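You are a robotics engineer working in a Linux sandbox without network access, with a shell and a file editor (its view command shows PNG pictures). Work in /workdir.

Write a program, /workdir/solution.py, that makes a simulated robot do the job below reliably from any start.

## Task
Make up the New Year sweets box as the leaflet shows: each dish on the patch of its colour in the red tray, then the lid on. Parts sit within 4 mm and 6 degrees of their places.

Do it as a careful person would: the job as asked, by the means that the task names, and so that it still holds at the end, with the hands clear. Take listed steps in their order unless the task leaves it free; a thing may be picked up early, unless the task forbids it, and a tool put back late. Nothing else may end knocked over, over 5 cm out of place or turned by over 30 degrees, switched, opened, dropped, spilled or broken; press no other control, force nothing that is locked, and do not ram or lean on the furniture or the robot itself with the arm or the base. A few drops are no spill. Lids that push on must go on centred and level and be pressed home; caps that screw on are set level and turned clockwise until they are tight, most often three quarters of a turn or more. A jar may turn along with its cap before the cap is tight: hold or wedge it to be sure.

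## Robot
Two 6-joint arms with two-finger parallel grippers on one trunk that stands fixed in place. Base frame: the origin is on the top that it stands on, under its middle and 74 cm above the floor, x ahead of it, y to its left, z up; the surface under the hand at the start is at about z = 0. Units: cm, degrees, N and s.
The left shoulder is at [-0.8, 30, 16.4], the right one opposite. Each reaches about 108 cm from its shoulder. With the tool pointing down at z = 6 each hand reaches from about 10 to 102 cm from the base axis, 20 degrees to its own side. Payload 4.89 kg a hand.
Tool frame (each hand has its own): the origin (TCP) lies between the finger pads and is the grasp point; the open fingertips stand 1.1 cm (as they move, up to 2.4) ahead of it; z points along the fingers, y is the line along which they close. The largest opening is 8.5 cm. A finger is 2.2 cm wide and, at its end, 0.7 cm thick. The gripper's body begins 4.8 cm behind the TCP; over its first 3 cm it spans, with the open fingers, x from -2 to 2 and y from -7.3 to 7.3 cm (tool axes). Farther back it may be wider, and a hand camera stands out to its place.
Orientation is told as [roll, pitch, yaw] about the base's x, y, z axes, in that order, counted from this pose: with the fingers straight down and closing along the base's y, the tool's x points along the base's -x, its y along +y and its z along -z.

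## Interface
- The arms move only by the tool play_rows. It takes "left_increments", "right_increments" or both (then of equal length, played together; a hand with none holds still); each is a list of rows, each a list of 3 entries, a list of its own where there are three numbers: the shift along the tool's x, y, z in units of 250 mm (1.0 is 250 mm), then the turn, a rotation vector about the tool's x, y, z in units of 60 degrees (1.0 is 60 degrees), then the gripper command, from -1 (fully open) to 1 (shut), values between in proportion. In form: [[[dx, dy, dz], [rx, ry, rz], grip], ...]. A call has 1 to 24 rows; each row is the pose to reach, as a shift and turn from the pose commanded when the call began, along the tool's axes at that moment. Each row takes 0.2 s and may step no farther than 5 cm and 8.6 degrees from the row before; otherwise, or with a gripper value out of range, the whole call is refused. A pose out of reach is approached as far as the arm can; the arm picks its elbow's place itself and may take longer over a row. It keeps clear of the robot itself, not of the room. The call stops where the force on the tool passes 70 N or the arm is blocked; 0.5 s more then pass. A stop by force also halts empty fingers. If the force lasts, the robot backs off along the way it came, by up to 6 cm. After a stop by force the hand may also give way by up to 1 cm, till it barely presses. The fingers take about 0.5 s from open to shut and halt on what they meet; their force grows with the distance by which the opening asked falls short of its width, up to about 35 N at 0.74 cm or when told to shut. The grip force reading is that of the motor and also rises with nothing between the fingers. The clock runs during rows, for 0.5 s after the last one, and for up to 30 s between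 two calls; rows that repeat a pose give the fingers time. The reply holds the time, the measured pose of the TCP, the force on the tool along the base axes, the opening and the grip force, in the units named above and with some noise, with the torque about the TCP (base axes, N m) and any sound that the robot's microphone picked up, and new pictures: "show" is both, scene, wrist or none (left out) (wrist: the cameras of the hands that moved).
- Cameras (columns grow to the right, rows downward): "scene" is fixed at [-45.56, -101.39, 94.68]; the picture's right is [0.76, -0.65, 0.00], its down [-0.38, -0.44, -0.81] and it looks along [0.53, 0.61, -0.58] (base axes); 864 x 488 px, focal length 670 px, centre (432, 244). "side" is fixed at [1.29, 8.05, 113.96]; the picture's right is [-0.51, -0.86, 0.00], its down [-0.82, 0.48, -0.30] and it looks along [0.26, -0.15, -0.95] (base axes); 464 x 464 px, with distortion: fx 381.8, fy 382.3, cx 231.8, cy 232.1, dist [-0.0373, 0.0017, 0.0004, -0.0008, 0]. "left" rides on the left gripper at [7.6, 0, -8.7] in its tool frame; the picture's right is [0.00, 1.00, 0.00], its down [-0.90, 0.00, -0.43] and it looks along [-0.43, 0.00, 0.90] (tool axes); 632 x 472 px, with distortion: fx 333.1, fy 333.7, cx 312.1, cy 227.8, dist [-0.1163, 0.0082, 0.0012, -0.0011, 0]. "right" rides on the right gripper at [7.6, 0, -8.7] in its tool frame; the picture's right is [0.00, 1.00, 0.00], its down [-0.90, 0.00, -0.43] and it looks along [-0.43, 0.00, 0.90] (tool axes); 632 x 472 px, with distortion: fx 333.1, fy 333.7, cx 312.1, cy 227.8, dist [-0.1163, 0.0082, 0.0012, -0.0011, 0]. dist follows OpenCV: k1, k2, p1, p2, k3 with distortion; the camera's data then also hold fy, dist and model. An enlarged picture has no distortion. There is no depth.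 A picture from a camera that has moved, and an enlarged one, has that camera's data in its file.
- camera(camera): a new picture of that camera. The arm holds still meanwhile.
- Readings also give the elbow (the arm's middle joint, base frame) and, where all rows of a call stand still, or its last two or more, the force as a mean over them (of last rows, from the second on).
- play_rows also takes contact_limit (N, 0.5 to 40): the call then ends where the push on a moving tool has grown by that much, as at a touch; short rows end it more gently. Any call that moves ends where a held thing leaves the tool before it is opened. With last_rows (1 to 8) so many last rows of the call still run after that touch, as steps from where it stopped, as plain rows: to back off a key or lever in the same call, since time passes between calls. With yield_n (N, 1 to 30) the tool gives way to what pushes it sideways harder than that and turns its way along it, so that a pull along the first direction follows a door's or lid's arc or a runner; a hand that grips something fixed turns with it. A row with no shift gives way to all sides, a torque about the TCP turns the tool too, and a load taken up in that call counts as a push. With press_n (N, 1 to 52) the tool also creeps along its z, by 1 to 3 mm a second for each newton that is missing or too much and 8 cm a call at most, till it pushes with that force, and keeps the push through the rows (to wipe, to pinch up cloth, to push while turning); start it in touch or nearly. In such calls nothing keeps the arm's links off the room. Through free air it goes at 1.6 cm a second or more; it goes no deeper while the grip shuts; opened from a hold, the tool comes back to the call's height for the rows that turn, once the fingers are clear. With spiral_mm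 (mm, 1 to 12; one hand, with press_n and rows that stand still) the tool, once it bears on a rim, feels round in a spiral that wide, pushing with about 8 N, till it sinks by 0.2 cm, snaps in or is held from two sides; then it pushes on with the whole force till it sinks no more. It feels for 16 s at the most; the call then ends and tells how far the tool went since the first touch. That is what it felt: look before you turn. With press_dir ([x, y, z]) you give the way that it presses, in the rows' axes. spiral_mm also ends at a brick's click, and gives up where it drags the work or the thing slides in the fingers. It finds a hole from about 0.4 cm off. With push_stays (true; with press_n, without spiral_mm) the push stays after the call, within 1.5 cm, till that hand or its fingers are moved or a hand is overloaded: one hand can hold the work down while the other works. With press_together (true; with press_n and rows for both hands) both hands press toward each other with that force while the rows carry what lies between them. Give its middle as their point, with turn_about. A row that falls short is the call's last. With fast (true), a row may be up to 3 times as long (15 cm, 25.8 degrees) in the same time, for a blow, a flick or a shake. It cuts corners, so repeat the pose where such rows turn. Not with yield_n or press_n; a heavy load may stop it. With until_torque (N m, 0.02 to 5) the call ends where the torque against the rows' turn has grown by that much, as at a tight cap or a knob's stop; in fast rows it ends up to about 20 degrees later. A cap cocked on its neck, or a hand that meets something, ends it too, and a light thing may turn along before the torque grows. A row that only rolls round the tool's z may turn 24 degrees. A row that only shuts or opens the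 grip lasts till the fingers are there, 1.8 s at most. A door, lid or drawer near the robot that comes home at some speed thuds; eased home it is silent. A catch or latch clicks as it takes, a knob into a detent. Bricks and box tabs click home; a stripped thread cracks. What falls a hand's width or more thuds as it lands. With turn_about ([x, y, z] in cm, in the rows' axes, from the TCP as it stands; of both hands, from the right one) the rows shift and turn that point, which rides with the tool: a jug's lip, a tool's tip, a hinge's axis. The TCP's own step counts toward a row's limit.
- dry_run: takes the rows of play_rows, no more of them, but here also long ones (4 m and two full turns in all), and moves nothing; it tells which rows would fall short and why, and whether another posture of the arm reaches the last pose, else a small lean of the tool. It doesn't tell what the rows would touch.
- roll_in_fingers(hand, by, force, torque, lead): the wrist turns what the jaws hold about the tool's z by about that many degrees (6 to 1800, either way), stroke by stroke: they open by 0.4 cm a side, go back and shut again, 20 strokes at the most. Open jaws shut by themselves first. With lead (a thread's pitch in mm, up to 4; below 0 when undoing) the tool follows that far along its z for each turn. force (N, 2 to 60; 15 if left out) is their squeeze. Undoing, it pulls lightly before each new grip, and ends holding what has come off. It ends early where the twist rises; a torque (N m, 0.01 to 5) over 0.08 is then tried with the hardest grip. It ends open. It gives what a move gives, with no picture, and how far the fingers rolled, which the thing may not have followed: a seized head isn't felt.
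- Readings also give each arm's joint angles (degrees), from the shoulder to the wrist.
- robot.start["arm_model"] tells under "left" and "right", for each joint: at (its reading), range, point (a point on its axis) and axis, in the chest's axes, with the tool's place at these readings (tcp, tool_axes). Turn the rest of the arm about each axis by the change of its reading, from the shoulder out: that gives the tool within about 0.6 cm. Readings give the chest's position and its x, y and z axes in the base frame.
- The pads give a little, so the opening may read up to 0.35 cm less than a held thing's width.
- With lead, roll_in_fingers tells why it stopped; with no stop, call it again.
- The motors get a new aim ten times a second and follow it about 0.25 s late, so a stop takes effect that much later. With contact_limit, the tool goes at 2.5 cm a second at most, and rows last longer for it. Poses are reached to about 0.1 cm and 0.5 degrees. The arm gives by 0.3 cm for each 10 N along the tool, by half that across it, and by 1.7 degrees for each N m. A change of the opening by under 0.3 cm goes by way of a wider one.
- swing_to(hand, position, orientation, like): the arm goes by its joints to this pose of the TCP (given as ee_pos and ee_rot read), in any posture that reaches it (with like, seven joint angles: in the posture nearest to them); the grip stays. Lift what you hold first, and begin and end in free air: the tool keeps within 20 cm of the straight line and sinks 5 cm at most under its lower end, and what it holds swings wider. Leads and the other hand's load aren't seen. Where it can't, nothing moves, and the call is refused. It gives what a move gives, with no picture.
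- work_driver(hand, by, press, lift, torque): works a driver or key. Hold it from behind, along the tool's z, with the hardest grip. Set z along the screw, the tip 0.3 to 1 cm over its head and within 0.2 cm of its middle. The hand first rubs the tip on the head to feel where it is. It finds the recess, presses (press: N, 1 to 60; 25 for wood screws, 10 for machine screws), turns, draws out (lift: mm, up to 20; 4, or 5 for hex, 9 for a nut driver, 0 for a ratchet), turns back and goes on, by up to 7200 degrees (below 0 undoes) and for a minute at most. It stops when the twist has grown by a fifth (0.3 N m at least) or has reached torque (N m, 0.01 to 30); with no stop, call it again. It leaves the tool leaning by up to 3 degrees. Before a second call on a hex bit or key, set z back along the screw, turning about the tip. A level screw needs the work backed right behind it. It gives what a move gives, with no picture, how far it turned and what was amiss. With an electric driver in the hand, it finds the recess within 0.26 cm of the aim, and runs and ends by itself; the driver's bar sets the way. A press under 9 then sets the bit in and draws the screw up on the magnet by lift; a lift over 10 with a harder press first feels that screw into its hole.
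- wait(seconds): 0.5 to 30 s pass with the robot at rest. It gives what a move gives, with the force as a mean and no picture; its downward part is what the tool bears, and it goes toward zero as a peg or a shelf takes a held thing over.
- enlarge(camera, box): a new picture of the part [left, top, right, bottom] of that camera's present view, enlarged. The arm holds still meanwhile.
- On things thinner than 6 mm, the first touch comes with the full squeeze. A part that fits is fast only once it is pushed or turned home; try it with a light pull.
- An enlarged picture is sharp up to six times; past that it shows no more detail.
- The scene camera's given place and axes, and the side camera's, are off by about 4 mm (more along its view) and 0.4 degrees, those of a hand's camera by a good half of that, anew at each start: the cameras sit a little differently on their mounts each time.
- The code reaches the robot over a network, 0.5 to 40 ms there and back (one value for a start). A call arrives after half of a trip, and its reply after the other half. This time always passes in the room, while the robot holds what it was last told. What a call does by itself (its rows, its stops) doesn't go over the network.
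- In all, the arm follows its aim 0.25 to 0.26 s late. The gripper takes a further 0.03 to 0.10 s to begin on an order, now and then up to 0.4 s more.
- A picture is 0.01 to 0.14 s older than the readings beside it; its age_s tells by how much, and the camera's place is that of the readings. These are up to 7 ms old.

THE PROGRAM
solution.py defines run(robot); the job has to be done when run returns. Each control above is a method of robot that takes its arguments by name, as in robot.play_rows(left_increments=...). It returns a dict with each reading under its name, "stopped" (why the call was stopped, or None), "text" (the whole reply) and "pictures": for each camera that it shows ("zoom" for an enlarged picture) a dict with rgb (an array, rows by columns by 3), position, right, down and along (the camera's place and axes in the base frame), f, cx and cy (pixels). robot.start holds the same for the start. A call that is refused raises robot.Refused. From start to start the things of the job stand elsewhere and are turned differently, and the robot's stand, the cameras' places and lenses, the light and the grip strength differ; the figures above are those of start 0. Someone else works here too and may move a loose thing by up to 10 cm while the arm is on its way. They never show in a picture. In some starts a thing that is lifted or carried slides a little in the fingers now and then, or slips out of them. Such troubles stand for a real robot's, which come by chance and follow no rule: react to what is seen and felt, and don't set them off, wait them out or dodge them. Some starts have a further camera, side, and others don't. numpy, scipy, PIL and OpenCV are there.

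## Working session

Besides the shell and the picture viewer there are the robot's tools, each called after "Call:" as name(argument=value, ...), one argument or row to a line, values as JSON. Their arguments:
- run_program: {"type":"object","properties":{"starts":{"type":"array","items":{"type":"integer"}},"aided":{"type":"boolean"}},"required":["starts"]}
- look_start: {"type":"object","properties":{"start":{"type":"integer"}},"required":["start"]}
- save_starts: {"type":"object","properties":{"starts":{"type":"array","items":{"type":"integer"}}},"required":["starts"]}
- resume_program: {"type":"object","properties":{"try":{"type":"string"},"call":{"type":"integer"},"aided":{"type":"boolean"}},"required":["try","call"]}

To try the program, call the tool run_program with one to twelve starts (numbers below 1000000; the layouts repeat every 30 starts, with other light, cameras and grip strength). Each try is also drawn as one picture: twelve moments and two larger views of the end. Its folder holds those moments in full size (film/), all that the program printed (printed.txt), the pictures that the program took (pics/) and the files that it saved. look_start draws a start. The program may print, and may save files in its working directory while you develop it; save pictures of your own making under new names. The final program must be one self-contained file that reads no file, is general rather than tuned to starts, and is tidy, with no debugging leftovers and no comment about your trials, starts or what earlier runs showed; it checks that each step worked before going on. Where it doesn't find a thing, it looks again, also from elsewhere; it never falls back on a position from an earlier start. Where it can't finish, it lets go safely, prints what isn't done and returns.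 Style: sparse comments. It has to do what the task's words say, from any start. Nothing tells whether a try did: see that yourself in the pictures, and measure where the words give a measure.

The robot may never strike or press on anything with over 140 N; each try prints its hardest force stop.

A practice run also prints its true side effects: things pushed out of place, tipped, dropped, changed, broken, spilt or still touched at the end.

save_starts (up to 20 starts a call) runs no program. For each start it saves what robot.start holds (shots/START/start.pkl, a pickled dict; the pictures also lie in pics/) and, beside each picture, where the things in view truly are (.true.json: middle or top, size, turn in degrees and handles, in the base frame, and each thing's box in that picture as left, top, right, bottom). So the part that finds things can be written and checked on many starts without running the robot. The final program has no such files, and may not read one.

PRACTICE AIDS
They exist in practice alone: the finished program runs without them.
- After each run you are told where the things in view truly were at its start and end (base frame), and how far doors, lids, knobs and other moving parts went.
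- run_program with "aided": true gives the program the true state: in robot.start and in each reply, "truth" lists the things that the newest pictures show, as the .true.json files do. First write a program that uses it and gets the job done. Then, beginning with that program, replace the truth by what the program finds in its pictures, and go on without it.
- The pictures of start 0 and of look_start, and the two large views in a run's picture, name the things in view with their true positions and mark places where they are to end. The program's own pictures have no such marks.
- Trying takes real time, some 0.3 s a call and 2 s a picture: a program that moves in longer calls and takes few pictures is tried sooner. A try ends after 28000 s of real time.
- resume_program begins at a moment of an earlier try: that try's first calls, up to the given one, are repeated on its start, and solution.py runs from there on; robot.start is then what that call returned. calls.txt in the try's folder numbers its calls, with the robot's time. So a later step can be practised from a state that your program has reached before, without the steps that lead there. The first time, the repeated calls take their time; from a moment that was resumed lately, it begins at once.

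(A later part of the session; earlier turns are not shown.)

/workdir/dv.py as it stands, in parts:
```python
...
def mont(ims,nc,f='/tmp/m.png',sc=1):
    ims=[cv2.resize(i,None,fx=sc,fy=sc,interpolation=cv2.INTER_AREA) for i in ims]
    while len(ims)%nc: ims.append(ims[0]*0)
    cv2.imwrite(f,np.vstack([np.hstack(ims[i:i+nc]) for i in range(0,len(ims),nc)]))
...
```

View /workdir/runs/039_start155/film.png

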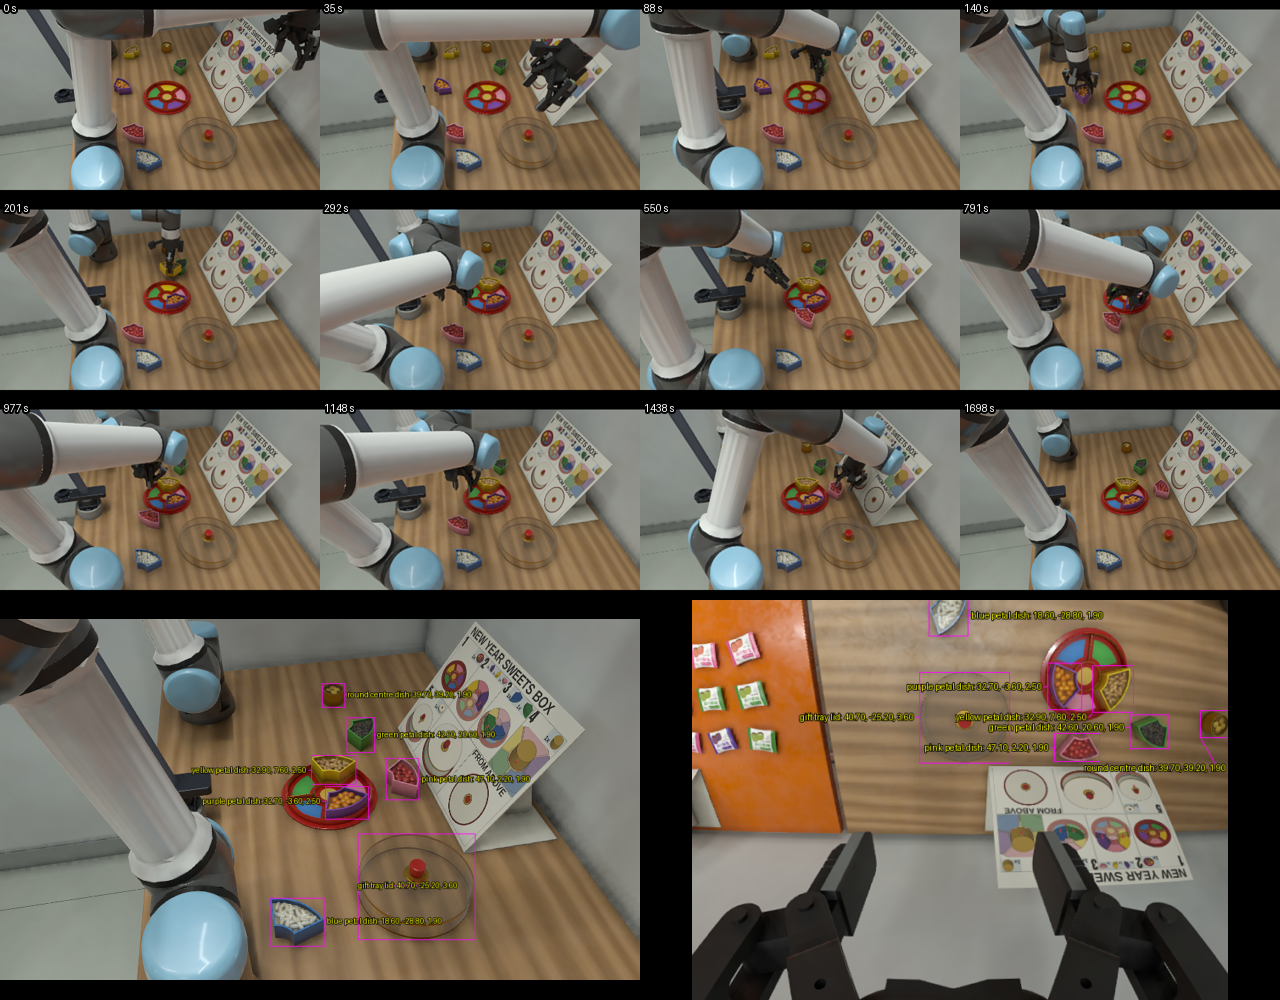

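```bash
cd /workdir; ls runs/039_start155 runs/039_start155/pics | head -30; ls runs/039_start155/pics | wc -l; sed -n 95,260p runs/039_start155/calls.txt | cut -c1-200
```

```text
runs/039_start155:
calls.txt
film
film.png
pics
printed.txt
solution.py

runs/039_start155/pics:
000_left.json
000_left.png
000_right.json
000_right.png
000_scene.json
000_scene.png
000_side.json
000_side.png
008_left.json
008_left.png
012_left.json
012_left.png
015_left.json
015_left.png
019_left.json
019_left.png
025_right.json
025_right.png
028_right.json
028_right.png
032_right.json
432
95 142.8 s play_rows
96 143.9 s play_rows
97 143.9 s camera
98 146.0 s play_rows
99 146.0 s camera
100 151.6 s play_rows
101 151.6 s camera
102 152.9 s play_rows
103 154.0 s play_rows
104 156.3 s play_rows
105 158.4 s play_rows
106 160.0 s play_rows
107 161.1 s play_rows
108 161.1 s camera
109 164.0 s play_rows
110 164.1 s dry_run
111 167.6 s play_rows
112 167.6 s camera
113 169.6 s play_rows
114 171.1 s play_rows
115 176.4 s play_rows
116 177.5 s play_rows
117 178.7 s play_rows
118 178.7 s camera
119 181.3 s play_rows
120 181.3 s dry_run
121 184.0 s play_rows
122 185.2 s play_rows
123 185.2 s camera
124 187.3 s play_rows
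125 187.3 s camera
126 189.9 s play_rows
127 191.6 s play_rows
128 193.2 s play_rows
129 194.4 s play_rows
130 194.4 s camera
131 194.8 s dry_run
132 195.9 s play_rows
133 197.7 s play_rows
134 199.4 s play_rows
135 199.4 s camera
136 201.5 s play_rows
137 201.5 s camera
138 207.0 s play_rows
139 207.0 s camera
140 208.3 s play_rows
141 210.4 s play_rows
142 212.5 s play_rows
143 214.1 s play_rows
144 215.2 s play_rows
145 215.2 s camera
146 216.8 s play_rows
147 216.9 s dry_run
148 221.0 s play_rows
149 221.0 s dry_run
150 225.4 s play_rows
151 226.5 s play_rows
152 226.5 s camera
153 227.2 s dry_run
154 228.3 s play_rows
155 230.7 s play_rows
156 230.7 s camera
157 231.4 s dry_run
158 233.0 s play_rows
159 233.0 s camera
160 234.2 s dry_run
161 237.2 s play_rows
162 237.2 s camera
163 238.3 s dry_run
164 241.2 s play_rows
165 244.1 s play_rows
166 244.2 s camera
167 244.9 s dry_run
168 248.4 s play_rows
169 248.4 s camera
170 248.5 s dry_run
171 250.8 s play_rows
172 250.8 s camera
173 250.9 s dry_run
174 253.2 s play_rows
175 253.2 s camera
176 274.4 s dry_run
177 276.7 s play_rows
178 276.8 s camera
179 277.6 s dry_run
180 279.2 s play_rows
181 279.2 s camera
182 280.8 s dry_run
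183 284.0 s play_rows
184 284.0 s camera
185 285.4 s dry_run
186 288.5 s play_rows
187 291.6 s play_rows
188 291.7 s camera
189 292.9 s dry_run
190 296.6 s play_rows
191 296.6 s camera
192 296.7 s dry_run
193 299.0 s play_rows
194 299.0 s camera
195 299.1 s dry_run
196 301.4 s play_rows
197 301.4 s camera
198 326.3 s dry_run
199 329.2 s play_rows
200 330.3 s play_rows
201 331.4 s play_rows
202 333.4 s play_rows
203 335.0 s play_rows
204 336.1 s play_rows
205 336.1 s camera
206 336.6 s dry_run
207 337.8 s play_rows
208 338.9 s play_rows
209 341.7 s play_rows
210 342.8 s play_rows
211 342.9 s dry_run
212 344.1 s play_rows
213 344.1 s camera
214 345.2 s dry_run
215 346.7 s play_rows
216 346.7 s camera
217 348.1 s dry_run
218 351.0 s play_rows
219 351.0 s camera
220 352.1 s dry_run
221 355.0 s play_rows
222 357.9 s play_rows
223 358.0 s camera
224 358.8 s dry_run
225 361.9 s play_rows
226 365.1 s play_rows
227 365.1 s camera
228 365.2 s dry_run
229 368.3 s play_rows
230 368.3 s camera
231 368.4 s dry_run
232 372.1 s play_rows
233 375.8 s play_rows
234 375.8 s camera
235 375.9 s dry_run
236 378.2 s play_rows
237 378.2 s camera
238 405.8 s dry_run
239 410.5 s play_rows
240 410.5 s camera
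241 411.6 s dry_run
242 413.1 s play_rows
243 413.1 s camera
244 414.6 s dry_run
245 417.5 s play_rows
246 417.5 s camera
247 418.6 s dry_run
248 421.6 s play_rows
249 424.5 s play_rows
250 424.5 s camera
251 425.4 s dry_run
252 429.0 s play_rows
253 429.0 s camera
254 429.1 s dry_run
255 431.4 s play_rows
256 431.4 s camera
257 431.5 s dry_run
258 433.8 s play_rows
259 433.8 s camera
260 433.9 s dry_run
```

```bash
cd /workdir && cat src/2_vision.py
```

```text
# ---------------------------------------------------------------- pictures

# Each colour is a stretch in the plane (log R/G, log G/B), with a tolerance.
COLOURS = {
    "green": ((-0.22, 0.35), (-0.8, 0.95), 0.17),
    "blue": ((-0.17, -0.12), (-0.9, -0.45), 0.13),
    "purple": ((0.2, -0.3), (0.55, -0.8), 0.14),
    "pink": ((0.28, -0.03), (0.55, 0.0), 0.1),
    "yellow": ((0.12, 0.75), (0.25, 2.4), 0.13),
    "gold": ((0.15, 0.68), (0.4, 1.8), 0.13),
    "brass": ((0.15, 0.75), (0.6, 1.7), 0.13),
    "red": ((0.75, 0.1), (2.0, 0.3), 0.2),
    "dull gold": ((0.22, 0.85), (0.7, 1.15), 0.16),
    "dull red": ((0.42, 0.08), (2.0, 0.3), 0.12),
    "wood": ((0.15, 0.25), (0.25, 0.42), 0.06),
    "white": ((-0.03, 0.03), (0.03, 0.12), 0.05),
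}
BORDER = 70


def chroma(rgb):
    logs = np.log(rgb + 8.0)
    return logs[..., :2] - logs[..., 1:]


def likeness(hue, colour):
    (x, y), (far_x, far_y), tolerance = COLOURS[colour]
    dx, dy, u, v = far_x - x, far_y - y, hue[..., 0] - x, hue[..., 1] - y
    t = np.clip((u * dx + v * dy) / (dx * dx + dy * dy), 0, 1)
    return np.exp(-np.minimum(((u - t * dx) ** 2 + (v - t * dy) ** 2) / (2 * tolerance ** 2), 12))


def finger_hulls(gap):
    """Convex shapes, in the tool frame, that cover what the hand hides from its camera."""
    y, tip = gap / 2, tip_reach(gap)
    pad = np.array([(1.1, y + 0.15, tip - 0.3), (1.1, y + 0.75, tip - 0.3), (1.0, y + 1.4, tip - 1.3),
                    (1.1, y + 1.4, tip - 3.8), (1.1, y + 0.15, tip - 3.8)])
    link = np.array([(1.3, y + 0.2, tip - 3.9), (1.3, y + 1.8, tip - 3.8), (1.4, 5 + y, -5.3),
                     (1.9, 7.0, -7.0), (1.9, 0.45 * y, -6.5)])
    body = np.array([(2.5, -2.5, -5.9), (2.5, 2.5, -5.9), (2.5, 2.5, -7.5), (2.5, -2.5, -7.5)])
    return pad, link, pad * [1, -1, 1], link * [1, -1, 1], body


class View:
    """A hand camera's picture without its distortion and its colour cast."""

    def __init__(self, hand, picture, tool, gap, mount):
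        self.hand = hand
        self.given = shift(*picture["position"])
        self.given[:3, :3] = np.transpose([picture[axis] for axis in ("right", "down", "along")])
        self.camera = self.given @ twist(mount)
        lens = np.array([[picture["f"], 0, picture["cx"]],
                         [0, picture.get("fy", picture["f"]), picture["cy"]], [0, 0, 1]])
        plain = lens + [[0, 0, BORDER], [0, 0, BORDER], [0, 0, 0]]
        self.focal, self.centre = np.diag(plain)[:2], plain[:2, 2]
        rgb = picture["rgb"].astype(np.float32)
        size = rgb.shape[1] + 2 * BORDER, rgb.shape[0] + 2 * BORDER
        maps = cv2.initUndistortRectifyMap(lens, np.array(picture.get("dist", [0.0] * 5)), None,
                                           plain, size, cv2.CV_32FC1)
        clear = cv2.remap(np.ones(rgb.shape[:2], np.uint8), *maps, cv2.INTER_NEAREST)
        for hull in finger_hulls(gap):
            cv2.fillConvexPoly(clear, cv2.convexHull(self.project(apply(tool, hull)).astype(np.int32)), 0)
        self.clear = cv2.erode(clear, np.ones((5, 5), np.uint8)).astype(np.float32)

        red, blue = np.moveaxis(chroma(rgb[::3, ::3]), -1, 0)
        wood = (red > 0.08) & (red < 0.4) & (blue > 0.15) & (blue < 0.6)
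        if wood.mean() > 0.05:
            rgb *= np.exp(np.float32([0.2 - np.median(red[wood]), 0, np.median(blue[wood]) - 0.33]))
        self.rgb = np.maximum(cv2.remap(rgb, *maps, cv2.INTER_CUBIC, borderMode=cv2.BORDER_REPLICATE), 0)
        self.hue = chroma(cv2.GaussianBlur(self.rgb, (0, 0), 0.8))

    @property
    def eye(self):
        return self.camera[:3, 3]

    def project(self, points, camera=None):
        camera = self.camera if camera is None else camera
        seen = (points - camera[:3, 3]) @ camera[:3, :3]
        return seen[..., :2] / np.maximum(seen[..., 2:], 0.5) * self.focal + self.centre

    def scale(self, point):
        """Pixels to a cm there."""
        return self.focal[0] / max(1.0, (point - self.eye) @ self.camera[:3, 2])

    def like(self, colour, blur=0.0):
        """How much each pixel, or its surroundings, has the colour."""
        return colour_map(self, colour, round(blur))


@functools.lru_cache(maxsize=48)
def colour_map(view, colour, blur):
    if blur:
        return np.sqrt(cv2.GaussianBlur(view.like(colour) ** 2, (0, 0), blur))
    return np.max([likeness(view.hue, key) for key in (PETALS if colour == "any" else [colour])], axis=0) * view.clear


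def surface_map(view, name, blur):
    """From -1 to 1: whether the picture has roughly a dish's colour, and whether it is smooth."""
    if blur:
        return cv2.GaussianBlur(surface_map(view, name, 0), (0, 0), blur)
    tint = 1.5 + np.log(likeness(view.hue, name if name in PETALS else "brass")) / (1.2 if name == "green" else 2)
    light = np.log(view.rgb.sum(-1) + 30)
    grain = np.abs(cv2.GaussianBlur(light, (0, 0), 1) - cv2.GaussianBlur(light, (0, 0), 2.5))
    smooth = 1.2 - cv2.GaussianBlur(grain, (0, 0), 3) / 0.02
    return np.dstack([tint, smooth]).clip(-1, 1) * view.clear[..., None]


def sample(image, pixels):
    """The image's values at an array of pixels."""
    flat = pixels.reshape(len(pixels), -1, 2).astype(np.float32)
    values = cv2.remap(image, flat, None, cv2.INTER_LINEAR)
    return values.reshape(pixels.shape[:-1] + image.shape[2:])


# ---------------------------------------------------------------- what things look like

def colour_of(name):
    return {"centre": "gold", "lid": "red", "tray": "red"}.get(name, name)


@functools.cache
def patch(name, inward=0.0):
    """Points and outward normals round a coloured patch, in the tray's frame."""
    points, normals = sector(4.13 + inward, 7.92 - inward, 1.0 + inward, FLOOR_Z, 0.8, trim=0.45)
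    cell = turn("z", CELLS[name])
    return apply(cell, points), apply(cell, normals)


def card_border(side):
    """Points just outside (1) or inside (-1) the lower edges of the leaflet's face."""
    points = []
    for d in side * np.array([0.5, 1.2, 3.0]):
        up = max(0, -d)
        points += [(CARD_SLOPE * up - max(0, d), y, up) for y in np.linspace(-19, 19, 14)]
        points += [(CARD_SLOPE * z, k * (CARD_W / 2 + d), z) for z in (1, 3, 5, 7, 9) for k in (-1, 1)]
    return np.array(points)


def facing(points, normals, eye):
    return ((eye[..., None, :] - points) * normals).sum(-1) > 0


def lowered(points, normals, eye, drop):
    """The points of a top edge, those on the eye's side moved down the wall."""
    return points - facing(points, normals, eye)[..., None] * [0, 0, drop]


def knob_colours(eyes):
    """The colours of the lid's knob and its disc, which dull in the shadow of a hand close above."""
    return ("dull red", "dull gold") if np.median(np.linalg.norm(eyes, axis=-1)) < 22 else ("red", "gold")


def blotches(name, eyes):
    """(colour, weight, points): where a thing shows a colour, and where it does not."""
    colour = colour_of(name)
    if name == "tray":
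        rims = {key: apply(cell_of(key), outline(key, DISH_H, 1.5, RIM_W / 2)[0]) for key in PETALS}
        return [(key, 0.14, points) for key in PETALS for points in (patch(key, 0.6)[0], rims[key])] + [
            (colour, 0.3, circle(9.6, 1.2, 30)[0]), (colour, -0.3, circle(11.3, 1.2, 30)[0])]
    if name == "leaflet":
        return [("wood", 0.5, card_border(1)), ("wood", -0.5, card_border(-1)), ("white", 0.2, card_border(-1))]
    if name == "lid":
        disc, (red, gold) = circle(1.7, DISC_Z, 16), knob_colours(eyes)
        return [(red, 0.3, circle(0.5, KNOB_Z, 6)[0]),
                (red, 0.4, lowered(*circle(1.1, KNOB_Z, 16), eyes, 1.6)),
                (red, -0.7, lowered(*circle(1.8, KNOB_Z, 16), eyes, KNOB_Z - DISC_Z)),
                (gold, 0.3, disc[0] * np.where(facing(*disc, eyes)[..., None], 1, [-1, -1, 1]))]
    rim, normals = outline(name, DISH_H, 0.9, RIM_W / 2)
    outside = colour, -0.5, lowered(rim + 0.8 * normals, normals, eyes, DISH_H)
    inside = outline(name, DISH_H - 0.5, 0.9, 1.3)[0]
    if name == "centre":
        return [(colour, 0.55, rim), (colour, 0.45, np.vstack([inside, inside * [0.5, 0.5, 1]])), outside]
    return [(colour, 0.75, rim), (colour, 0.25, lowered(rim, normals, eyes, 2.2)), outside, ("any", -0.7, inside)]


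@functools.cache
def skin(name):
    """Points and outward normals all over a dish, and how much its colour and its smoothness count at each."""
    grid = np.array(list(itertools.product(np.arange(-4.4, 5, 0.8), np.arange(-4.4, 5, 0.8), [0.0])))
    depth = -to_thing(name, shift(z=-DISH_H / 2), grid)
    faces = [(*outline(name, z, 0.8), [1, 0.6 * (1 < z < 3)]) for z in (0.45, 1.4, 2.4, 3.35)]
    faces += [(grid[depth > 0], [0, 0, -1], [0.85, 0]), (grid[depth > 0.7], [0, 0, -1], [0, 0.6]),
              (grid[depth > 0.7] + [0, 0, DISH_H], [0, 0, 1], [0.7 * (name == "centre"), -1.5]),
              (outline(name, DISH_H, 0.8, RIM_W / 2)[0], [0, 0, 1], [0.7, 0])]
    faces = [(points, normals + 0 * points, np.tile(weights, (len(points), 1))) for points, normals, weights in faces]
    return [np.vstack(column) for column in zip(*faces)]


def rim_band(name, pose):
    points, normals = outline(name, DISH_H, 0.8, RIM_W / 2, trim=0.5)
    return apply(pose, points), normals @ pose[:3, :3].T, colour_of(name), RIM_W


def edges(name, eye):
    """(points, normals, colour, width): the borders of colours, and narrow bands of some width."""
    def side(points, normals, near):
        keep = facing(points, normals, eye) == near
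        return points[keep], normals[keep]

    if name == "tray":
        out = circle(1, 0, 60)[1]
        profile = np.array([(10.27, 0.05), (10.27, 0.55), (WALL_R, WALL_Z)])
        r, z = profile[np.argmax(profile @ [np.ones(60), (TRAY_R - out @ eye) / eye[2]], axis=0)].T
        spokes = circle(1, 0, 10)[1][1::2].repeat(7, axis=0)
        dividers = spokes * np.tile(np.linspace(4, 8, 7), 5)[:, None] + [0, 0, 1.3]
        return [(*patch(key), key, 0) for key in PETALS] + [
            (*circle(1.96, FLOOR_Z, 12), "gold", 0), (out * r[:, None] + np.outer(z, [0, 0, 1]), out, "red", 0),
            (*circle(3.15, DIVIDER_Z, 18), None, 0.14), (dividers, np.cross([0, 0, 1], spokes), None, 0.14)]
    if name == "lid":
        red, gold = knob_colours(eye)
        return [(*side(*circle(KNOB_R, KNOB_Z - 0.12, 16), False), red, 0),
                (*side(*circle(DISC_R, DISC_Z - 0.08, 24), True), gold, 0),
                (*circle(LID_R - 0.13, LID_H - 0.18, 40), None, 0.22)]
    foot = side(*outline(name, 0.2, 0.8, trim=0.5), True)
    return [rim_band(name, np.eye(4))] + [(*foot, None, 0)] * (name in PETALS)


# ---------------------------------------------------------------- fitting

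def eyes_for(view, poses):
    """The camera's place in the frame of each pose."""
    return np.einsum("nji,nj->ni", poses[:, :3, :3], view.eye - poses[:, :3, 3])


def colour_scores(name, view, poses, blur):
    blur = blur * view.scale(np.median(poses[:, :3, 3], axis=0))
    return sum(weight * sample(view.like(colour, blur), view.project(apply(poses, points))).mean(1)
               for colour, weight, points in blotches(name, eyes_for(view, poses)))


def cover_scores(name, view, poses, blur):
    """How much of what a dish would cover in the picture looks like that side of it."""
    points, normals, weights = skin(name)
    eyes = eyes_for(view, poses)
    shown = (eyes @ normals.T - (points * normals).sum(1)) / np.linalg.norm(eyes, axis=1, keepdims=True)
    surface = surface_map(view, name, round(blur * view.scale(np.median(poses[:, :3, 3], axis=0))))
    looks = (weights * sample(surface, view.project(apply(poses, points)))).sum(-1)
    return 4 * (shown.clip(0) * looks).mean(1)


def pivot_of(name):
    return shift(z={"leaflet": 0, "tray": FLOOR_Z, "lid": DISC_Z + 1}.get(name, DISH_H))


def search(name, views, starts, spread, count=150, scores_of=colour_scores, costs_of=lambda poses: 0):
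    """The pose near the starts whose colours fit the pictures best, by ever finer random trials."""
    random, pivot = np.random.default_rng(0), pivot_of(name)
    poses = np.reshape(starts, (-1, 4, 4))
    for k, blur in enumerate((0.4, 0.3, 0.2, 0.2, 0.1)):
        steps = pivot @ twist(random.uniform(-1, 1, (count, 6)) * spread * 0.6 ** k) @ np.linalg.inv(pivot)
        poses = np.concatenate([poses, poses[np.arange(count) % len(poses)] @ steps])
        scores = np.mean([scores_of(name, view, poses, blur) for view in views], axis=0) - costs_of(poses)
        poses = poses[np.argsort(-scores)[:count // 30]]
    return poses[0], scores.max()


def with_tray_at(pose, things):
    """The things with the tray, and what stands in it, moved there."""
    old = things.get("tray", pose)
    inside = [name for name in ORDER if name in things and np.linalg.norm((things[name] - old)[:3, 3]) < 6.8
              and things[name][2, 3] < FLOOR_Z + 0.1]
    return things | {name: pose @ np.linalg.inv(old) @ things[name] for name in inside} | {"tray": pose}


def hidden(points, eye, things):
    """Which points have the tray or a dish between them and the eye."""
    rays = (eye - points) / (eye - points)[:, 2:]
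    sights = points[:, None] + rays[:, None] * np.array([0.3, 0.7, 1.2, 2, 2.8, 3.6, 4.6, 6, 7.5, 9])[:, None]
    gaps = [to_thing(name, pose, sights).min(1) for name, pose in things.items()
            if name in PETALS + ("centre", "tray") and np.linalg.norm(pose[:3, 3] - points.mean(0)) < 22]
    return np.min(gaps + [np.ones(len(points))], axis=0) < 0.2


class Profiles:
    """For each short piece of a thing's edges: how far along its normal the picture has such an edge."""

    def __init__(self, name, view, pose, reach, things):
        eye = apply(np.linalg.inv(pose), view.eye)
        groups = [group for group in edges(name, eye) if len(group[0])]
        if name == "tray":
            things = with_tray_at(pose, things)
            groups += [rim_band(key, cell_of(key)) for key in PETALS
                       if key in things and apart(things[key], pose @ cell_of(key))[0] < 0.5]
        self.pixel = 1 / view.scale(apply(pose, groups[0][0].mean(0)))
        step = self.pixel / 3
        self.offsets = np.arange(-int(reach / step), int(reach / step) + 1) * step
        self.crests, self.clear = map(np.concatenate, zip(*(self.scan(view, pose, *group) for group in groups)))
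        points, normals = (np.vstack([group[k] for group in groups]) for k in (0, 1))
        across = np.cross(np.cross([0, 0, 1], normals), points - eye)
        self.across = across / (across * normals).sum(1, keepdims=True) @ pose[:3, :3].T
        self.points = apply(pose, points)
        self.clear &= ~hidden(self.points, view.eye, {key: at for key, at in things.items() if key != name})
        self.crests *= self.clear[:, None]
        self.telling = np.concatenate([np.full(len(group[0]), any(group[2:])) for group in groups])

    def scan(self, view, pose, points, normals, colour, width):
        step = self.offsets[1] - self.offsets[0]
        half = max(4, int(round(width / 2 / step))) if width else 0
        pad = half + 9
        offsets = np.arange(-pad, len(self.offsets) + pad) * step + self.offsets[0]
        along = np.cross([0, 0, 1], normals)[:, None] * np.linspace(-0.24, 0.24, 5)[:, None]
        grid = (points[:, None] + offsets[:, None] * normals[:, None])[:, :, None] + along[:, None]
        pixels = view.project(apply(pose, grid))

        def at(values, k):
            return values[:, pad + k:pad + k + len(self.offsets)]

        def contrast(k):
            change = np.linalg.norm(at(rgb, k + 3) - at(rgb, k - 3), axis=-1)
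            return change / (change + 0.25)

        rgb = sample(view.rgb, pixels).mean(2)
        rgb /= rgb.mean((1, 2), keepdims=True) + 10
        clear = sample(view.clear, pixels).min(2) > 0.9
        like = sample(view.like(colour), pixels).mean(2) if colour else np.ones(clear.shape)
        score = (contrast(-half) + contrast(half)) / 2
        crests = score * (score >= cv2.dilate(score, np.ones((1, 7), np.uint8)))
        crests *= at(like, 0 if width else -9) * at(clear, -pad) * at(clear, pad)
        crests[:, [0, -1]] = 0
        return crests, clear[:, [len(offsets) // 2 - pad, len(offsets) // 2 + pad]].all(1)

    def jacobian(self, frame):
        """How the offsets change with a twist of the thing in that frame."""
        moments = np.cross(self.points - frame[:3, 3], self.across)
        return np.c_[self.across @ frame[:3, :3], np.radians(moments @ frame[:3, :3])]

    def match(self, expected, width):
        """The offsets of the edges near the expected ones, and how strong they are."""
        weights = self.crests * np.exp(-0.5 * ((self.offsets - expected[:, None]) / width) ** 2)
        strength = weights.max(1)
        weights = weights ** 3
        return weights @ self.offsets / (weights.sum(1) + 1e-30), strength


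def solve(scans, jacobians, sigmas, drift):
    """The change of the unknowns that lays the edges on those found; each strays by about its sigma."""
    change, stiffness = np.zeros(len(sigmas)), 1 / np.square(sigmas)
    for fraction in np.linspace(0, 1, 8):
        left, right = np.diag(stiffness), -stiffness * drift
        for scan, J in zip(scans, jacobians):
            width = (scan.offsets[-1] / 2) ** (1 - fraction) * (1.2 * scan.pixel) ** fraction
            found, strength = scan.match(J @ change, width)
            weighted = J.T * strength * 4 / width ** 2
            left, right = left + weighted @ J, right + weighted @ found
        change = np.linalg.solve(left, right)
    return change


def refine(name, views, pose, sigmas, things):
    """Fits the thing's edges; returns the pose and a merit, which is over 1 for a true match."""
    drift, pivot = np.zeros(6), pivot_of(name)
    for reach in (0.6, 0.3, 0.2):
        scans = [Profiles(name, view, pose, reach + 2 / view.scale(pose[:3, 3]), things) for view in views]
        jacobians = [scan.jacobian(pose @ pivot) for scan in scans]
        change = solve(scans, jacobians, np.maximum(sigmas, 1e-3), drift)
        pose, drift = pose @ pivot @ twist(change) @ np.linalg.inv(pivot), drift + change
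    merits = np.zeros(len(views))
    for k, (view, scan, J) in enumerate(zip(views, scans, jacobians)):
        if scan.clear[scan.telling].mean() > (0.08 if name == "tray" else 0.6):
            colours = max(0.0, colour_scores(name, view, pose[None], 0.05)[0])
            strength = scan.match(J @ change, scan.pixel + 0.03)[1][scan.clear & scan.telling].mean()
            merits[k] = (min(strength / 0.27, colours / 0.36) if name == "tray" else
                         colours ** 2 * strength / (0.14 if name == "centre" else 0.085))
    return pose, merits.mean()


def fit_mounts(views, tray):
    """How the hands' cameras sit and where the tray is, from several views of it, and how well all fits."""
    columns = {"left": slice(6, 12), "right": slice(12, 18)}
    sigmas = np.r_[2, 2, 0.002, 0.002, 0.002, 5, [0.25, 0.25, 0.25, 0.3, 0.3, 0.3] * 2]
    drift = np.zeros(len(sigmas))
    for reach in (1.0, 0.5, 0.3, 0.3):
        scans, jacobians = [], []
        for view in views:
            view.camera = view.given @ twist(drift[columns[view.hand]])
            scan = Profiles("tray", view, tray, reach, {})
            J = np.zeros((len(scan.points), len(sigmas)))
            J[:, :6], J[:, columns[view.hand]] = scan.jacobian(tray), -scan.jacobian(view.camera)
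            scans.append(scan)
            jacobians.append(J)
        change = solve(scans, jacobians, sigmas, drift)
        tray, drift = tray @ twist(change[:6]), drift + change
    strength = np.concatenate([scan.match(J @ change, scan.pixel + 0.03)[1][scan.clear]
                               for scan, J in zip(scans, jacobians)])
    return {hand: drift[part] for hand, part in columns.items()}, tray, strength.mean()


# ---------------------------------------------------------------- finding things

TABLE = np.stack(np.meshgrid(np.arange(-8, 70, 0.8), np.arange(-72, 72, 0.8), 0, indexing="ij"), -1)[:, :, 0]


def standing(places, yaws):
    return np.concatenate([twist(np.c_[places, np.tile([0, 0, yaw], (len(places), 1))]) for yaw in yaws])


def peaks(poses, scores, count, least=-np.inf):
    """The best poses, each some way from the others."""
    best = []
    while len(best) < count and scores.max() > least:
        best.append(poses[scores.argmax()])
        scores = np.where(np.linalg.norm(poses[:, :2, 3] - best[-1][:2, 3], axis=1) < 2.0, -np.inf, scores)
    return best


def rough_scores(name, views, poses, blur):
    return np.concatenate([sum(colour_scores(name, view, part, blur) for view in views)
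                           for part in np.array_split(poses, len(poses) // 3000 + 1)])


def seeds(name, view):
    """The upright poses on the table at which the colours fit best."""
    colour, reach = {"tray": ("gold", 1), "lid": ("red", 1), "centre": ("gold", 2)}.get(name, (name, 7))
    above = sample(view.like(colour, 1.5), view.project(TABLE + pivot_of(name)[:3, 3]))
    places = TABLE[cv2.blur(above, (reach + 1,) * 2) > (0.1 if name in PETALS else 0.4)]
    if not len(places):
        return []
    poses = standing(places, [0] if name in ROUND else range(0, 360, 20))
    scores = rough_scores(name, [view], poses, 0.4)
    return peaks(poses, scores, 4, max(0.15, 0.6 * scores.max()))


def upright(name, pose, things):
    """The pose set level on what is under it, table or tray, with its top kept in place."""
    x, y, _ = (pose @ pivot_of(name))[:3, 3]
    in_tray = name != "tray" and "tray" in things and np.hypot(*(things["tray"][:2, 3] - (x, y))) < TRAY_R - 1
    return shift(x, y, FLOOR_Z * in_tray) @ turn("z", yaw_of(pose))


def foot_of(name, pose):
    return apply(pose, outline(name, 0.0, 1.0)[0])


def askew(name, pose, things):
    level = upright(name, pose, things)[2, 3]
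    return (tilt_of(pose) > 3.2 or pose[2, 3] > level + 0.3) and foot_of(name, pose)[:, 2].max() > level + 0.4


def levelled(name, pose, things):
    return pose if askew(name, pose, things) else upright(name, pose, things)


def best_of(fits):
    return max(fits, key=lambda fit: fit[1], default=(None, 0.0))


def freedom(name):
    return [1, 1, 0.6, 5, 5, 10 * (name in PETALS)]


def find(name, view, things, closely=False):
    """The pose of a thing that is seen to stand upright; closely, also of one that is a little askew."""
    spin = name not in ROUND

    def fit_upright(start):
        pose, score = search(name, [view], upright(name, start, things), [1, 1, 0, 0, 0, 15 * spin])
        return refine(name, [view], pose, [1, 1, 0, 0, 0, 10 * spin], things) if score > 0.3 else (pose, 0.0)

    known = [things[name]] if name in things else []
    pose, merit = best_of(map(fit_upright, known + seeds(name, view)))
    if closely and merit:
        starts = pose, search(name, [view], pose, [1, 1, 0.8, 14, 14, 12 * spin], 600)[0]
        free, free_merit = best_of(refine(name, [view], start, freedom(name), things) for start in starts)
        if free_merit > max(1.0, 1.15 * merit) and askew(name, free, things):
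            return free
    return pose if merit > 1 else None


def find_askew(name, views, near, things):
    """The pose of a part that rests anyhow about a place, from views all round it; None if there is none."""
    spin, pivot = name in PETALS, pivot_of(name)

    def fit(start, spread):
        eyes = apply(np.linalg.inv(start @ pivot), [view.eye for view in views])
        above = [view for view, (x, y, z) in zip(views, eyes) if z > 0.5 * np.hypot(x, y)]
        if len(above) < 3:
            return start, 0.0
        pose, score = search(name, above, start, spread * np.array([1, 1, 1, 12, 12, 13 * spin]), 900)
        return refine(name, above, pose, freedom(name), things) if score > 0.3 else (pose, 0.0)

    places = np.array(list(itertools.product(range(-16, 17), range(-16, 17), range(5)))) + near * [1, 1, 0]
    poses = standing(places, range(0, 360, 30 if spin else 360))
    axes = np.vstack([np.zeros(3), circle(20 if name == "lid" else 40, 0, 6)[0]])
    tips = pivot @ twist(np.c_[0 * axes, axes]) @ np.linalg.inv(pivot)
    tops = peaks(poses, rough_scores(name, views, poses, 0.6), 3)
    fits = [fit(top @ tip, 1.5) for top in tops for tip in tips] + [fit(tops[0], 0.3)]
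    pose, merit = best_of(fits)
    if merit > (1.0 if name == "lid" else 1.3):
        return levelled(name, pose, things)
    pose, score = find_fallen(name, views, places + [0, 0, 2], things) if name != "lid" else (None, 0)
    return pose if score > 0.35 and askew(name, pose, things) else None


def find_fallen(name, views, places, things):
    """The pose of a dish that has tipped over at one of the places, from its outlines, and its score."""
    def room(points):
        gaps = [to_thing(key, at, points) + (DIVIDER_Z - FLOOR_Z) * (key == "tray")
                for key, at in things.items() if np.linalg.norm(at[:3, 3] - places.mean(0)) < 30]
        return np.min(gaps + [points[..., 2]], axis=0)

    def costs(poses):
        """A dish lies low but not inside of things; in the tray, the centre dish tips only into its own place."""
        x, y, z = apply(np.linalg.inv(things["tray"]) @ poses, [[0, 0, DISH_H / 2]])[:, 0].T
        stray = (np.hypot(x, y) - 0.2).clip(0, 0.6) * (np.hypot(x, y) < PETAL_OUT) * (name == "centre")
        return 0.06 * (z - 4) + 0.6 * (-0.15 - room(apply(poses, rims)).min(1)).clip(0) + 0.4 * stray

    rims = np.vstack([outline(name, z, 1.5)[0] for z in (0, DISH_H)])
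    places = places[room(places) > 0.5]
    tints = sum(sample(surface_map(view, name, 15), view.project(places)[:, None])[:, 0, 0] for view in views)
    middles = peaks(standing(places, [0]), tints, 3) + [at_height(things["tray"], 4.0)] * (name == "centre")
    turns = np.array([[turn("zyz", (spin, tilt, heading)) @ shift(z=-DISH_H / 2) for heading in range(0, 360, 30)
                       for spin in range(0, 360, 30 if name in PETALS else 360)] for tilt in (55, 90, 125, 180)])
    return best_of(search(name, views, middle @ starts, [1.2, 1.2, 1.2, 20, 20, 20], 1500, cover_scores, costs)
                   for middle in middles for starts in turns)


def fit_held(name, view, guess, things):
    """The pose of a part in the fingers, which close along its x axis; None if it is not there."""
    spin = name in PETALS
    starts = guess, search(name, [view], guess, [0.2, 1.5, 1.2, 15, 2, 15 * spin], 600)[0]
    fits = [refine(name, [view], start, [0.08, 0.6, 0.5, 1.5, 0.6, 5 * spin], things) for start in starts]
    pose, merit = fits[1] if fits[1][1] > 1.25 * fits[0][1] else fits[0]
    return pose if merit > 0.3 else None


def find_leaflet(views):
    pose, score = search("leaflet", views, shift(48), [14, 26, 0, 0, 0, 14], 2400)
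    return pose, score * len(views)


def table_corner(view):
    """How far ahead and to the left a long, straight strip of the table is seen; walls may stand beyond."""
    grid = np.stack(np.meshgrid(np.arange(0, 90, 0.5), np.arange(-60, 90, 0.5), 0, indexing="ij"), -1)[:, :, 0]
    wood = (sample(view.like("wood", 2), view.project(grid)) > 0.4).astype(np.uint8)
    strips = [cv2.erode(wood, np.ones(shape, np.uint8), borderValue=0) for shape in ((3, 41), (41, 3))]
    return np.array([grid[strip > 0][:, axis].max(initial=-99) for axis, strip in enumerate(strips)])
```

```bash
cd /workdir && cat dv.py; cat src/dev.py; ls runs/039_start155/pics | grep png | tr '\n' ' '; cat runs/039_start155/pics/152_*.json
```

```text
import pickle,glob,cv2,numpy as np
def log(d):
    L=pickle.load(open(glob.glob(f'runs/{d}*/log.pkl')[0],'rb'))
    for e in L: e['pic']['rgb']=cv2.imdecode(e['png'],1)[:,:,::-1].copy()
    return L
def mont(ims,nc,f='/tmp/m.png',sc=1):
    ims=[cv2.resize(i,None,fx=sc,fy=sc,interpolation=cv2.INTER_AREA) for i in ims]
    while len(ims)%nc: ims.append(ims[0]*0)
    cv2.imwrite(f,np.vstack([np.hstack(ims[i:i+nc]) for i in range(0,len(ims),nc)]))
def show(L,idx,nc=4,f='/tmp/m.png',sc=0.75):
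    mont([cv2.putText(L[i]['pic']['rgb'][:,:,::-1].copy(),str(i),(5,25),0,0.9,(255,255,255),2) for i in idx],nc,f,sc)

import pickle as _pk, time as _tm, traceback as _tb
_TF=open('trace.txt','w'); _print=print
def print(*a):
    _print(*a,file=_TF,flush=True)
    if str(a[0]).startswith(('Not done','The sweets','real')): _print(*a)
np.set_printoptions(precision=2,suppress=True,linewidth=200)
_TN={'purple':'purple petal dish','yellow':'yellow petal dish','pink':'pink petal dish','blue':'blue petal dish','green':'green petal dish','centre':'round centre dish','lid':'gift tray lid','tray':'round gift tray'}
def _err(n,P,truth):
    t=[t for t in truth or [] if t['name']==_TN[n]]
    if not t or P is None: return ''
    t=t[0]; c=P@[-0.085*(n in PETALS),0,{'lid':3.6,'tray':1.1}.get(n,1.9),1]
    return ' ERR %s yaw %.1f tilt %.1f/%s'%(c[:3]-t['centre'],wrap(yaw_of(P)-t['yaw']-90*(n=='tray'))*(n not in ROUND),tilt_of(P),t['tilt'])
_LOG=[]; _TAG=['']; _JOB=[None]; _TR=[None]
def _look(self):
    r=self.robot.camera(camera=self.name); p=r['pictures'][self.name]
    v=View(self.name,p,self.pose,self.gap,self.mount); v.truth=_TR[0]=r.get('truth')
    st=[f.name for f in _tb.extract_stack()[:-1] if f.name[0]!='_']
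    q={k:x for k,x in p.items() if k!='rgb'}
    _LOG.append(dict(pic=q,png=cv2.imencode('.png',p['rgb'][:,:,::-1])[1],arm=self.name,pose=self.pose,gap=self.gap,mount=self.mount.copy(),truth=v.truth,stack=st[-4:],holds=self.holds,held_at=self.held_at,part=_TAG[0],things=dict(_JOB[0].things),done=list(_JOB[0].done),t=self.readings['time_s']))
    print(f'  [{len(_LOG)-1}] t={self.readings["time_s"]:.0f} call {_N[0]} look',self.name,'/'.join(st[-3:]),np.round(self.pose[:3,3],1),'gap',self.gap)
    return v
Arm.look=_look
_note=Job.note
def _n(self,view,target=None):
    ok=_note(self,view,target)
    if target and target!='tray':
        P=self.things.get(target) if ok else None
        if P is None: print('    target',target,'NOT SEEN')
        else: print('      saw',target,P[:3,3],'yaw %.1f tilt %.1f'%(yaw_of(P),tilt_of(P)),'ASKEW'*int(askew(target,P,self.things)),'m 0','off seat %.2f %.1f'%apart(P,self.seat(target,P)),_err(target,P,view.truth))
    return ok
Job.note=_n
_fa=find_askew; _bo=best_of; _BO=[]
def best_of(f):
    r=_bo(f); _BO.append(r[1]); del _BO[:-2]; return r
def find_askew(n,V,near,th):
    t0=_tm.process_time(); P=_fa(n,V,near,th); tr=[t for v in V for t in v.truth or []]
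    print('    STUDY',n,len(V),'views to',len(_LOG)-1,np.array(_BO),*(['NONE',_err(n,np.eye(4),tr)] if P is None else [P[:3,3],'tilt %.0f'%tilt_of(P),_err(n,P,tr)]),'%.0fs'%(_tm.process_time()-t0))
    return P
_fh=fit_held; _G=[None]
def fit_held(n,v,g,th):
    P=_fh(n,v,g,th); _G[0]=g
    if P is None: print('    held',n,'NOT SEEN')
    return P
_mh=Job.measure_hold
def _m(self,arm):
    r=_mh(self,arm); n,P,g=arm.holds,arm.load,_G[0]
    S=self.seat(n,P); d=np.linalg.inv(S)@P; T=self.things['tray']
    print('      held',n,'change',(np.linalg.inv(g)@P)[:3,3],'%.1f'%apart(g,P)[1],'vs seat',d[:3,3],'yaw %.1f tilt %.1f'%(yaw_of(d),tilt_of(d)),'tray',T[:2,3],'%.1f'%yaw_of(T),_err(n,P,_TR[0]))
    return r
Job.measure_hold=_m
_ft=Job.follow_tray
def _f(self,view):
    a=self.things.get('tray'); ok=_ft(self,view)
    if ok and a is not None and (apart(a,self.things['tray'])[0]>0.35 or apart(a,self.things['tray'])[1]>1.5) and self.arms[0].mount.any(): print('    TRAY moved by %.2f %.1f'%apart(a,self.things['tray']),_err('tray',self.things['tray'],view.truth))
    return ok
Job.follow_tray=_f
_play=Arm.play
def _p(self,poses,**o):
    s=None
    try: s=_play(self,poses,**o)
    finally:
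        e=apart(self.pose,poses[-1]); tx=self.readings['text']
        snd=[l for l in tx.split('\n') if 'sound' in l.lower() or 'heard' in l.lower()]
        s0=self.readings['stopped']
        if s0 and 'blocked' in s0: print('    BLOCKED',s0,self.readings[self.name+'_ee_pos'],self.readings[self.name+'_ee_rot'],self.readings[self.name+'_joint angles'],self.readings[self.name+'_elbow'],Links(self,self.pose[None]).balls[0][:7].tolist(),self.clearance([self.pose],_JOB[0].things))
        if s0 or e[0]>0.4 or snd or 'press_n' in o: print('    play' if not (s0 and 'contact_limit' in o) or snd else '      touch',self.name,'to',np.round(poses[-1][:3,3],2),'at',np.round(self.pose[:3,3],2),list(o),'F',self.readings[self.name+'_contact_force'],'M',self.readings[self.name+'_moment'],'gap',self.gap,(s0 or '')[:70],snd)
    return s
Arm.play=_p
_reach=Arm.reaches
def _r(self,stops):
    ok=_reach(self,stops)
    if not ok: print('    dry_run no',self.name,[np.round(s[:3,3],1).tolist() for s in stops])
    return ok
Arm.reaches=_r
_go=Job.go
def _g(self,arm,goal,*a,**k):
    ok=_go(self,arm,goal,*a,**k)
    if not ok: print('    no way',arm.name,goal[:3,3],'yaw %.0f lean %.0f'%(yaw_of(goal@DOWN),tilt_of(goal)))
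    return ok
Job.go=_g
def _wrap(n):
    f=getattr(Job,n)
    def _g(self,*a,**k):
        _JOB[0]=self
        if n=='advance': _TAG[0]=a[0]
        else: print(n,[getattr(x,'name',x) for x in a if not isinstance(x,(np.ndarray,list))],'t=%.0f'%self.arms[0].readings['time_s'])
        r=f(self,*a,**k)
        if n=='calibrate': print('   tray',self.things['tray'][:2,3],_err('tray',self.things['tray'],_TR[0]),'leaflet',self.things['leaflet'][:2,3],'corner',self.things['corner'][:2,3],[a.mount for a in self.arms])
        return r
    setattr(Job,n,_g)
for _k in ('insert','survey','inspect','calibrate','slide','pick','place','put_down','recover','advance','review','lift_out'): _wrap(_k)
_lv=levelled
def levelled(n,P,th):
    print('      lev',n,'z %.2f'%P[2,3],'m %.1f'%_RM[0],_err(n,P,_TR[0])); return _lv(n,P,th)
_rf=refine; _RM=[0]
def refine(*a):
    r=_rf(*a); _RM[0]=r[1]; return r
_N=[0]
class _Count:
    def __init__(s,r): s._r=r; s.start=r.start; s.Refused=r.Refused
    def __getattr__(s,k):
        def f(**a):
            _N[0]+=1; return getattr(s._r,k)(**a)
        return f
_run=run
def run(robot):
    t0=_tm.time()
    try: _run(_Count(robot))
    finally:
        _pk.dump(_LOG,open('log.pkl','wb')); print('real %.0f s cpu %.0f s looks %d'%(_tm.time()-t0,_tm.process_time(),len(_LOG)))
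000_left.png 000_right.png 000_scene.png 000_side.png 008_left.png 012_left.png 015_left.png 019_left.png 025_right.png 028_right.png 032_right.png 036_right.png 042_left.png 046_left.png 050_left.png 053_left.png 057_left.png 061_left.png 064_left.png 070_right.png 074_right.png 078_right.png 081_right.png 090_left.png 092_left.png 102_left.png 104_left.png 110_left.png 117_left.png 119_left.png 122_left.png 130_left.png 134_left.png 142_left.png 147_left.png 149_left.png 155_left.png 160_left.png 163_left.png 165_left.png 172_left.png 180_right.png 184_right.png 187_right.png 190_right.png 195_right.png 198_right.png 201_right.png 205_right.png 209_right.png 212_right.png 215_right.png 220_right.png 223_right.png 226_right.png 229_right.png 238_right.png 247_right.png 250_right.png 253_right.png 257_right.png 262_right.png 265_right.png 269_right.png 272_right.png 276_right.png 279_right.png 282_right.png 286_right.png 290_right.png 293_right.png 296_right.png 299_right.png 302_right.png 316_right.png 319_right.png 323_right.png 327_right.png 330_right.png 333_right.png 336_right.png 339_right.png 342_right.png 357_right.png 360_right.png 363_right.png 368_right.png 371_right.png 374_right.png 377_right.png 380_right.png 395_right.png 398_right.png 401_right.png 405_right.png 412_left.png 418_right.png 421_right.png 424_right.png 428_right.png 431_right.png 434_right.png 438_right.png 444_left.png 451_right.png 454_right.png 457_right.png 471_right.png 474_right.png 477_right.png 481_right.png 488_left.png 494_right.png 497_right.png 500_right.png 514_right.png 517_right.png 520_right.png 524_right.png 530_left.png 537_right.png 540_right.png 543_right.png 546_right.png 549_right.png 552_right.png 557_right.png 563_left.png 569_right.png 572_right.png 575_right.png 590_right.png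 593_right.png 596_right.png 600_right.png 606_left.png 612_right.png 616_right.png 619_right.png 633_right.png 636_right.png 639_right.png 644_right.png 647_right.png 650_right.png 653_right.png 667_right.png 670_right.png 673_right.png 678_right.png 681_right.png 684_right.png 687_right.png 697_right.png 703_right.png 705_right.png 707_right.png 714_right.png 716_right.png 719_right.png 723_right.png 726_right.png 731_right.png 734_right.png 746_right.png 749_right.png 752_right.png 756_right.png 759_right.png 762_right.png 765_right.png 768_right.png 772_right.png 775_right.png 778_right.png 782_right.png 785_right.png 788_right.png 791_right.png 794_right.png 807_right.png 810_right.png 813_right.png 817_right.png 820_right.png 823_right.png 826_right.png 829_right.png 838_right.png 843_right.png 845_right.png 848_right.png 851_right.png 853_right.png 856_right.png 859_right.png 861_right.png 864_right.png 867_right.png 869_right.png 880_right.png 883_right.png 886_right.png 890_right.png 893_right.png 896_right.png 899_right.png 902_right.png 906_right.png 909_right.png 912_right.png 916_right.png 919_right.png 922_right.png 925_right.png 928_right.png cat: 'runs/039_start155/pics/152_*.json': No such file or directory
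```

```bash
cd /workdir && cat runs/039_start155/pics/180_right.json; python3 - <<'E'
import cv2,glob
from dv import mont
ids=[180,184,187,190,195,198,201,205,209,238,247,250]
mont([cv2.putText(cv2.imread(glob.glob(f'runs/039_start155/pics/{i:03d}_*.png')[0]),str(i),(5,25),0,0.9,(255,255,255),2) for i in ids],4,sc=0.75)
E
```

```text
{"position": [10.6, -12.07, 20.11], "right": [0.6422, 0.7665, -0.0023], "down": [0.6936, -0.5797, 0.4276], "along": [0.3265, -0.2762, -0.904], "f": 333.1, "cx": 312.1, "cy": 227.8, "fy": 333.7, "dist": [-0.1163, 0.0082, 0.0012, -0.0011, 0], "model": "radial", "age_s": 0.024}
```

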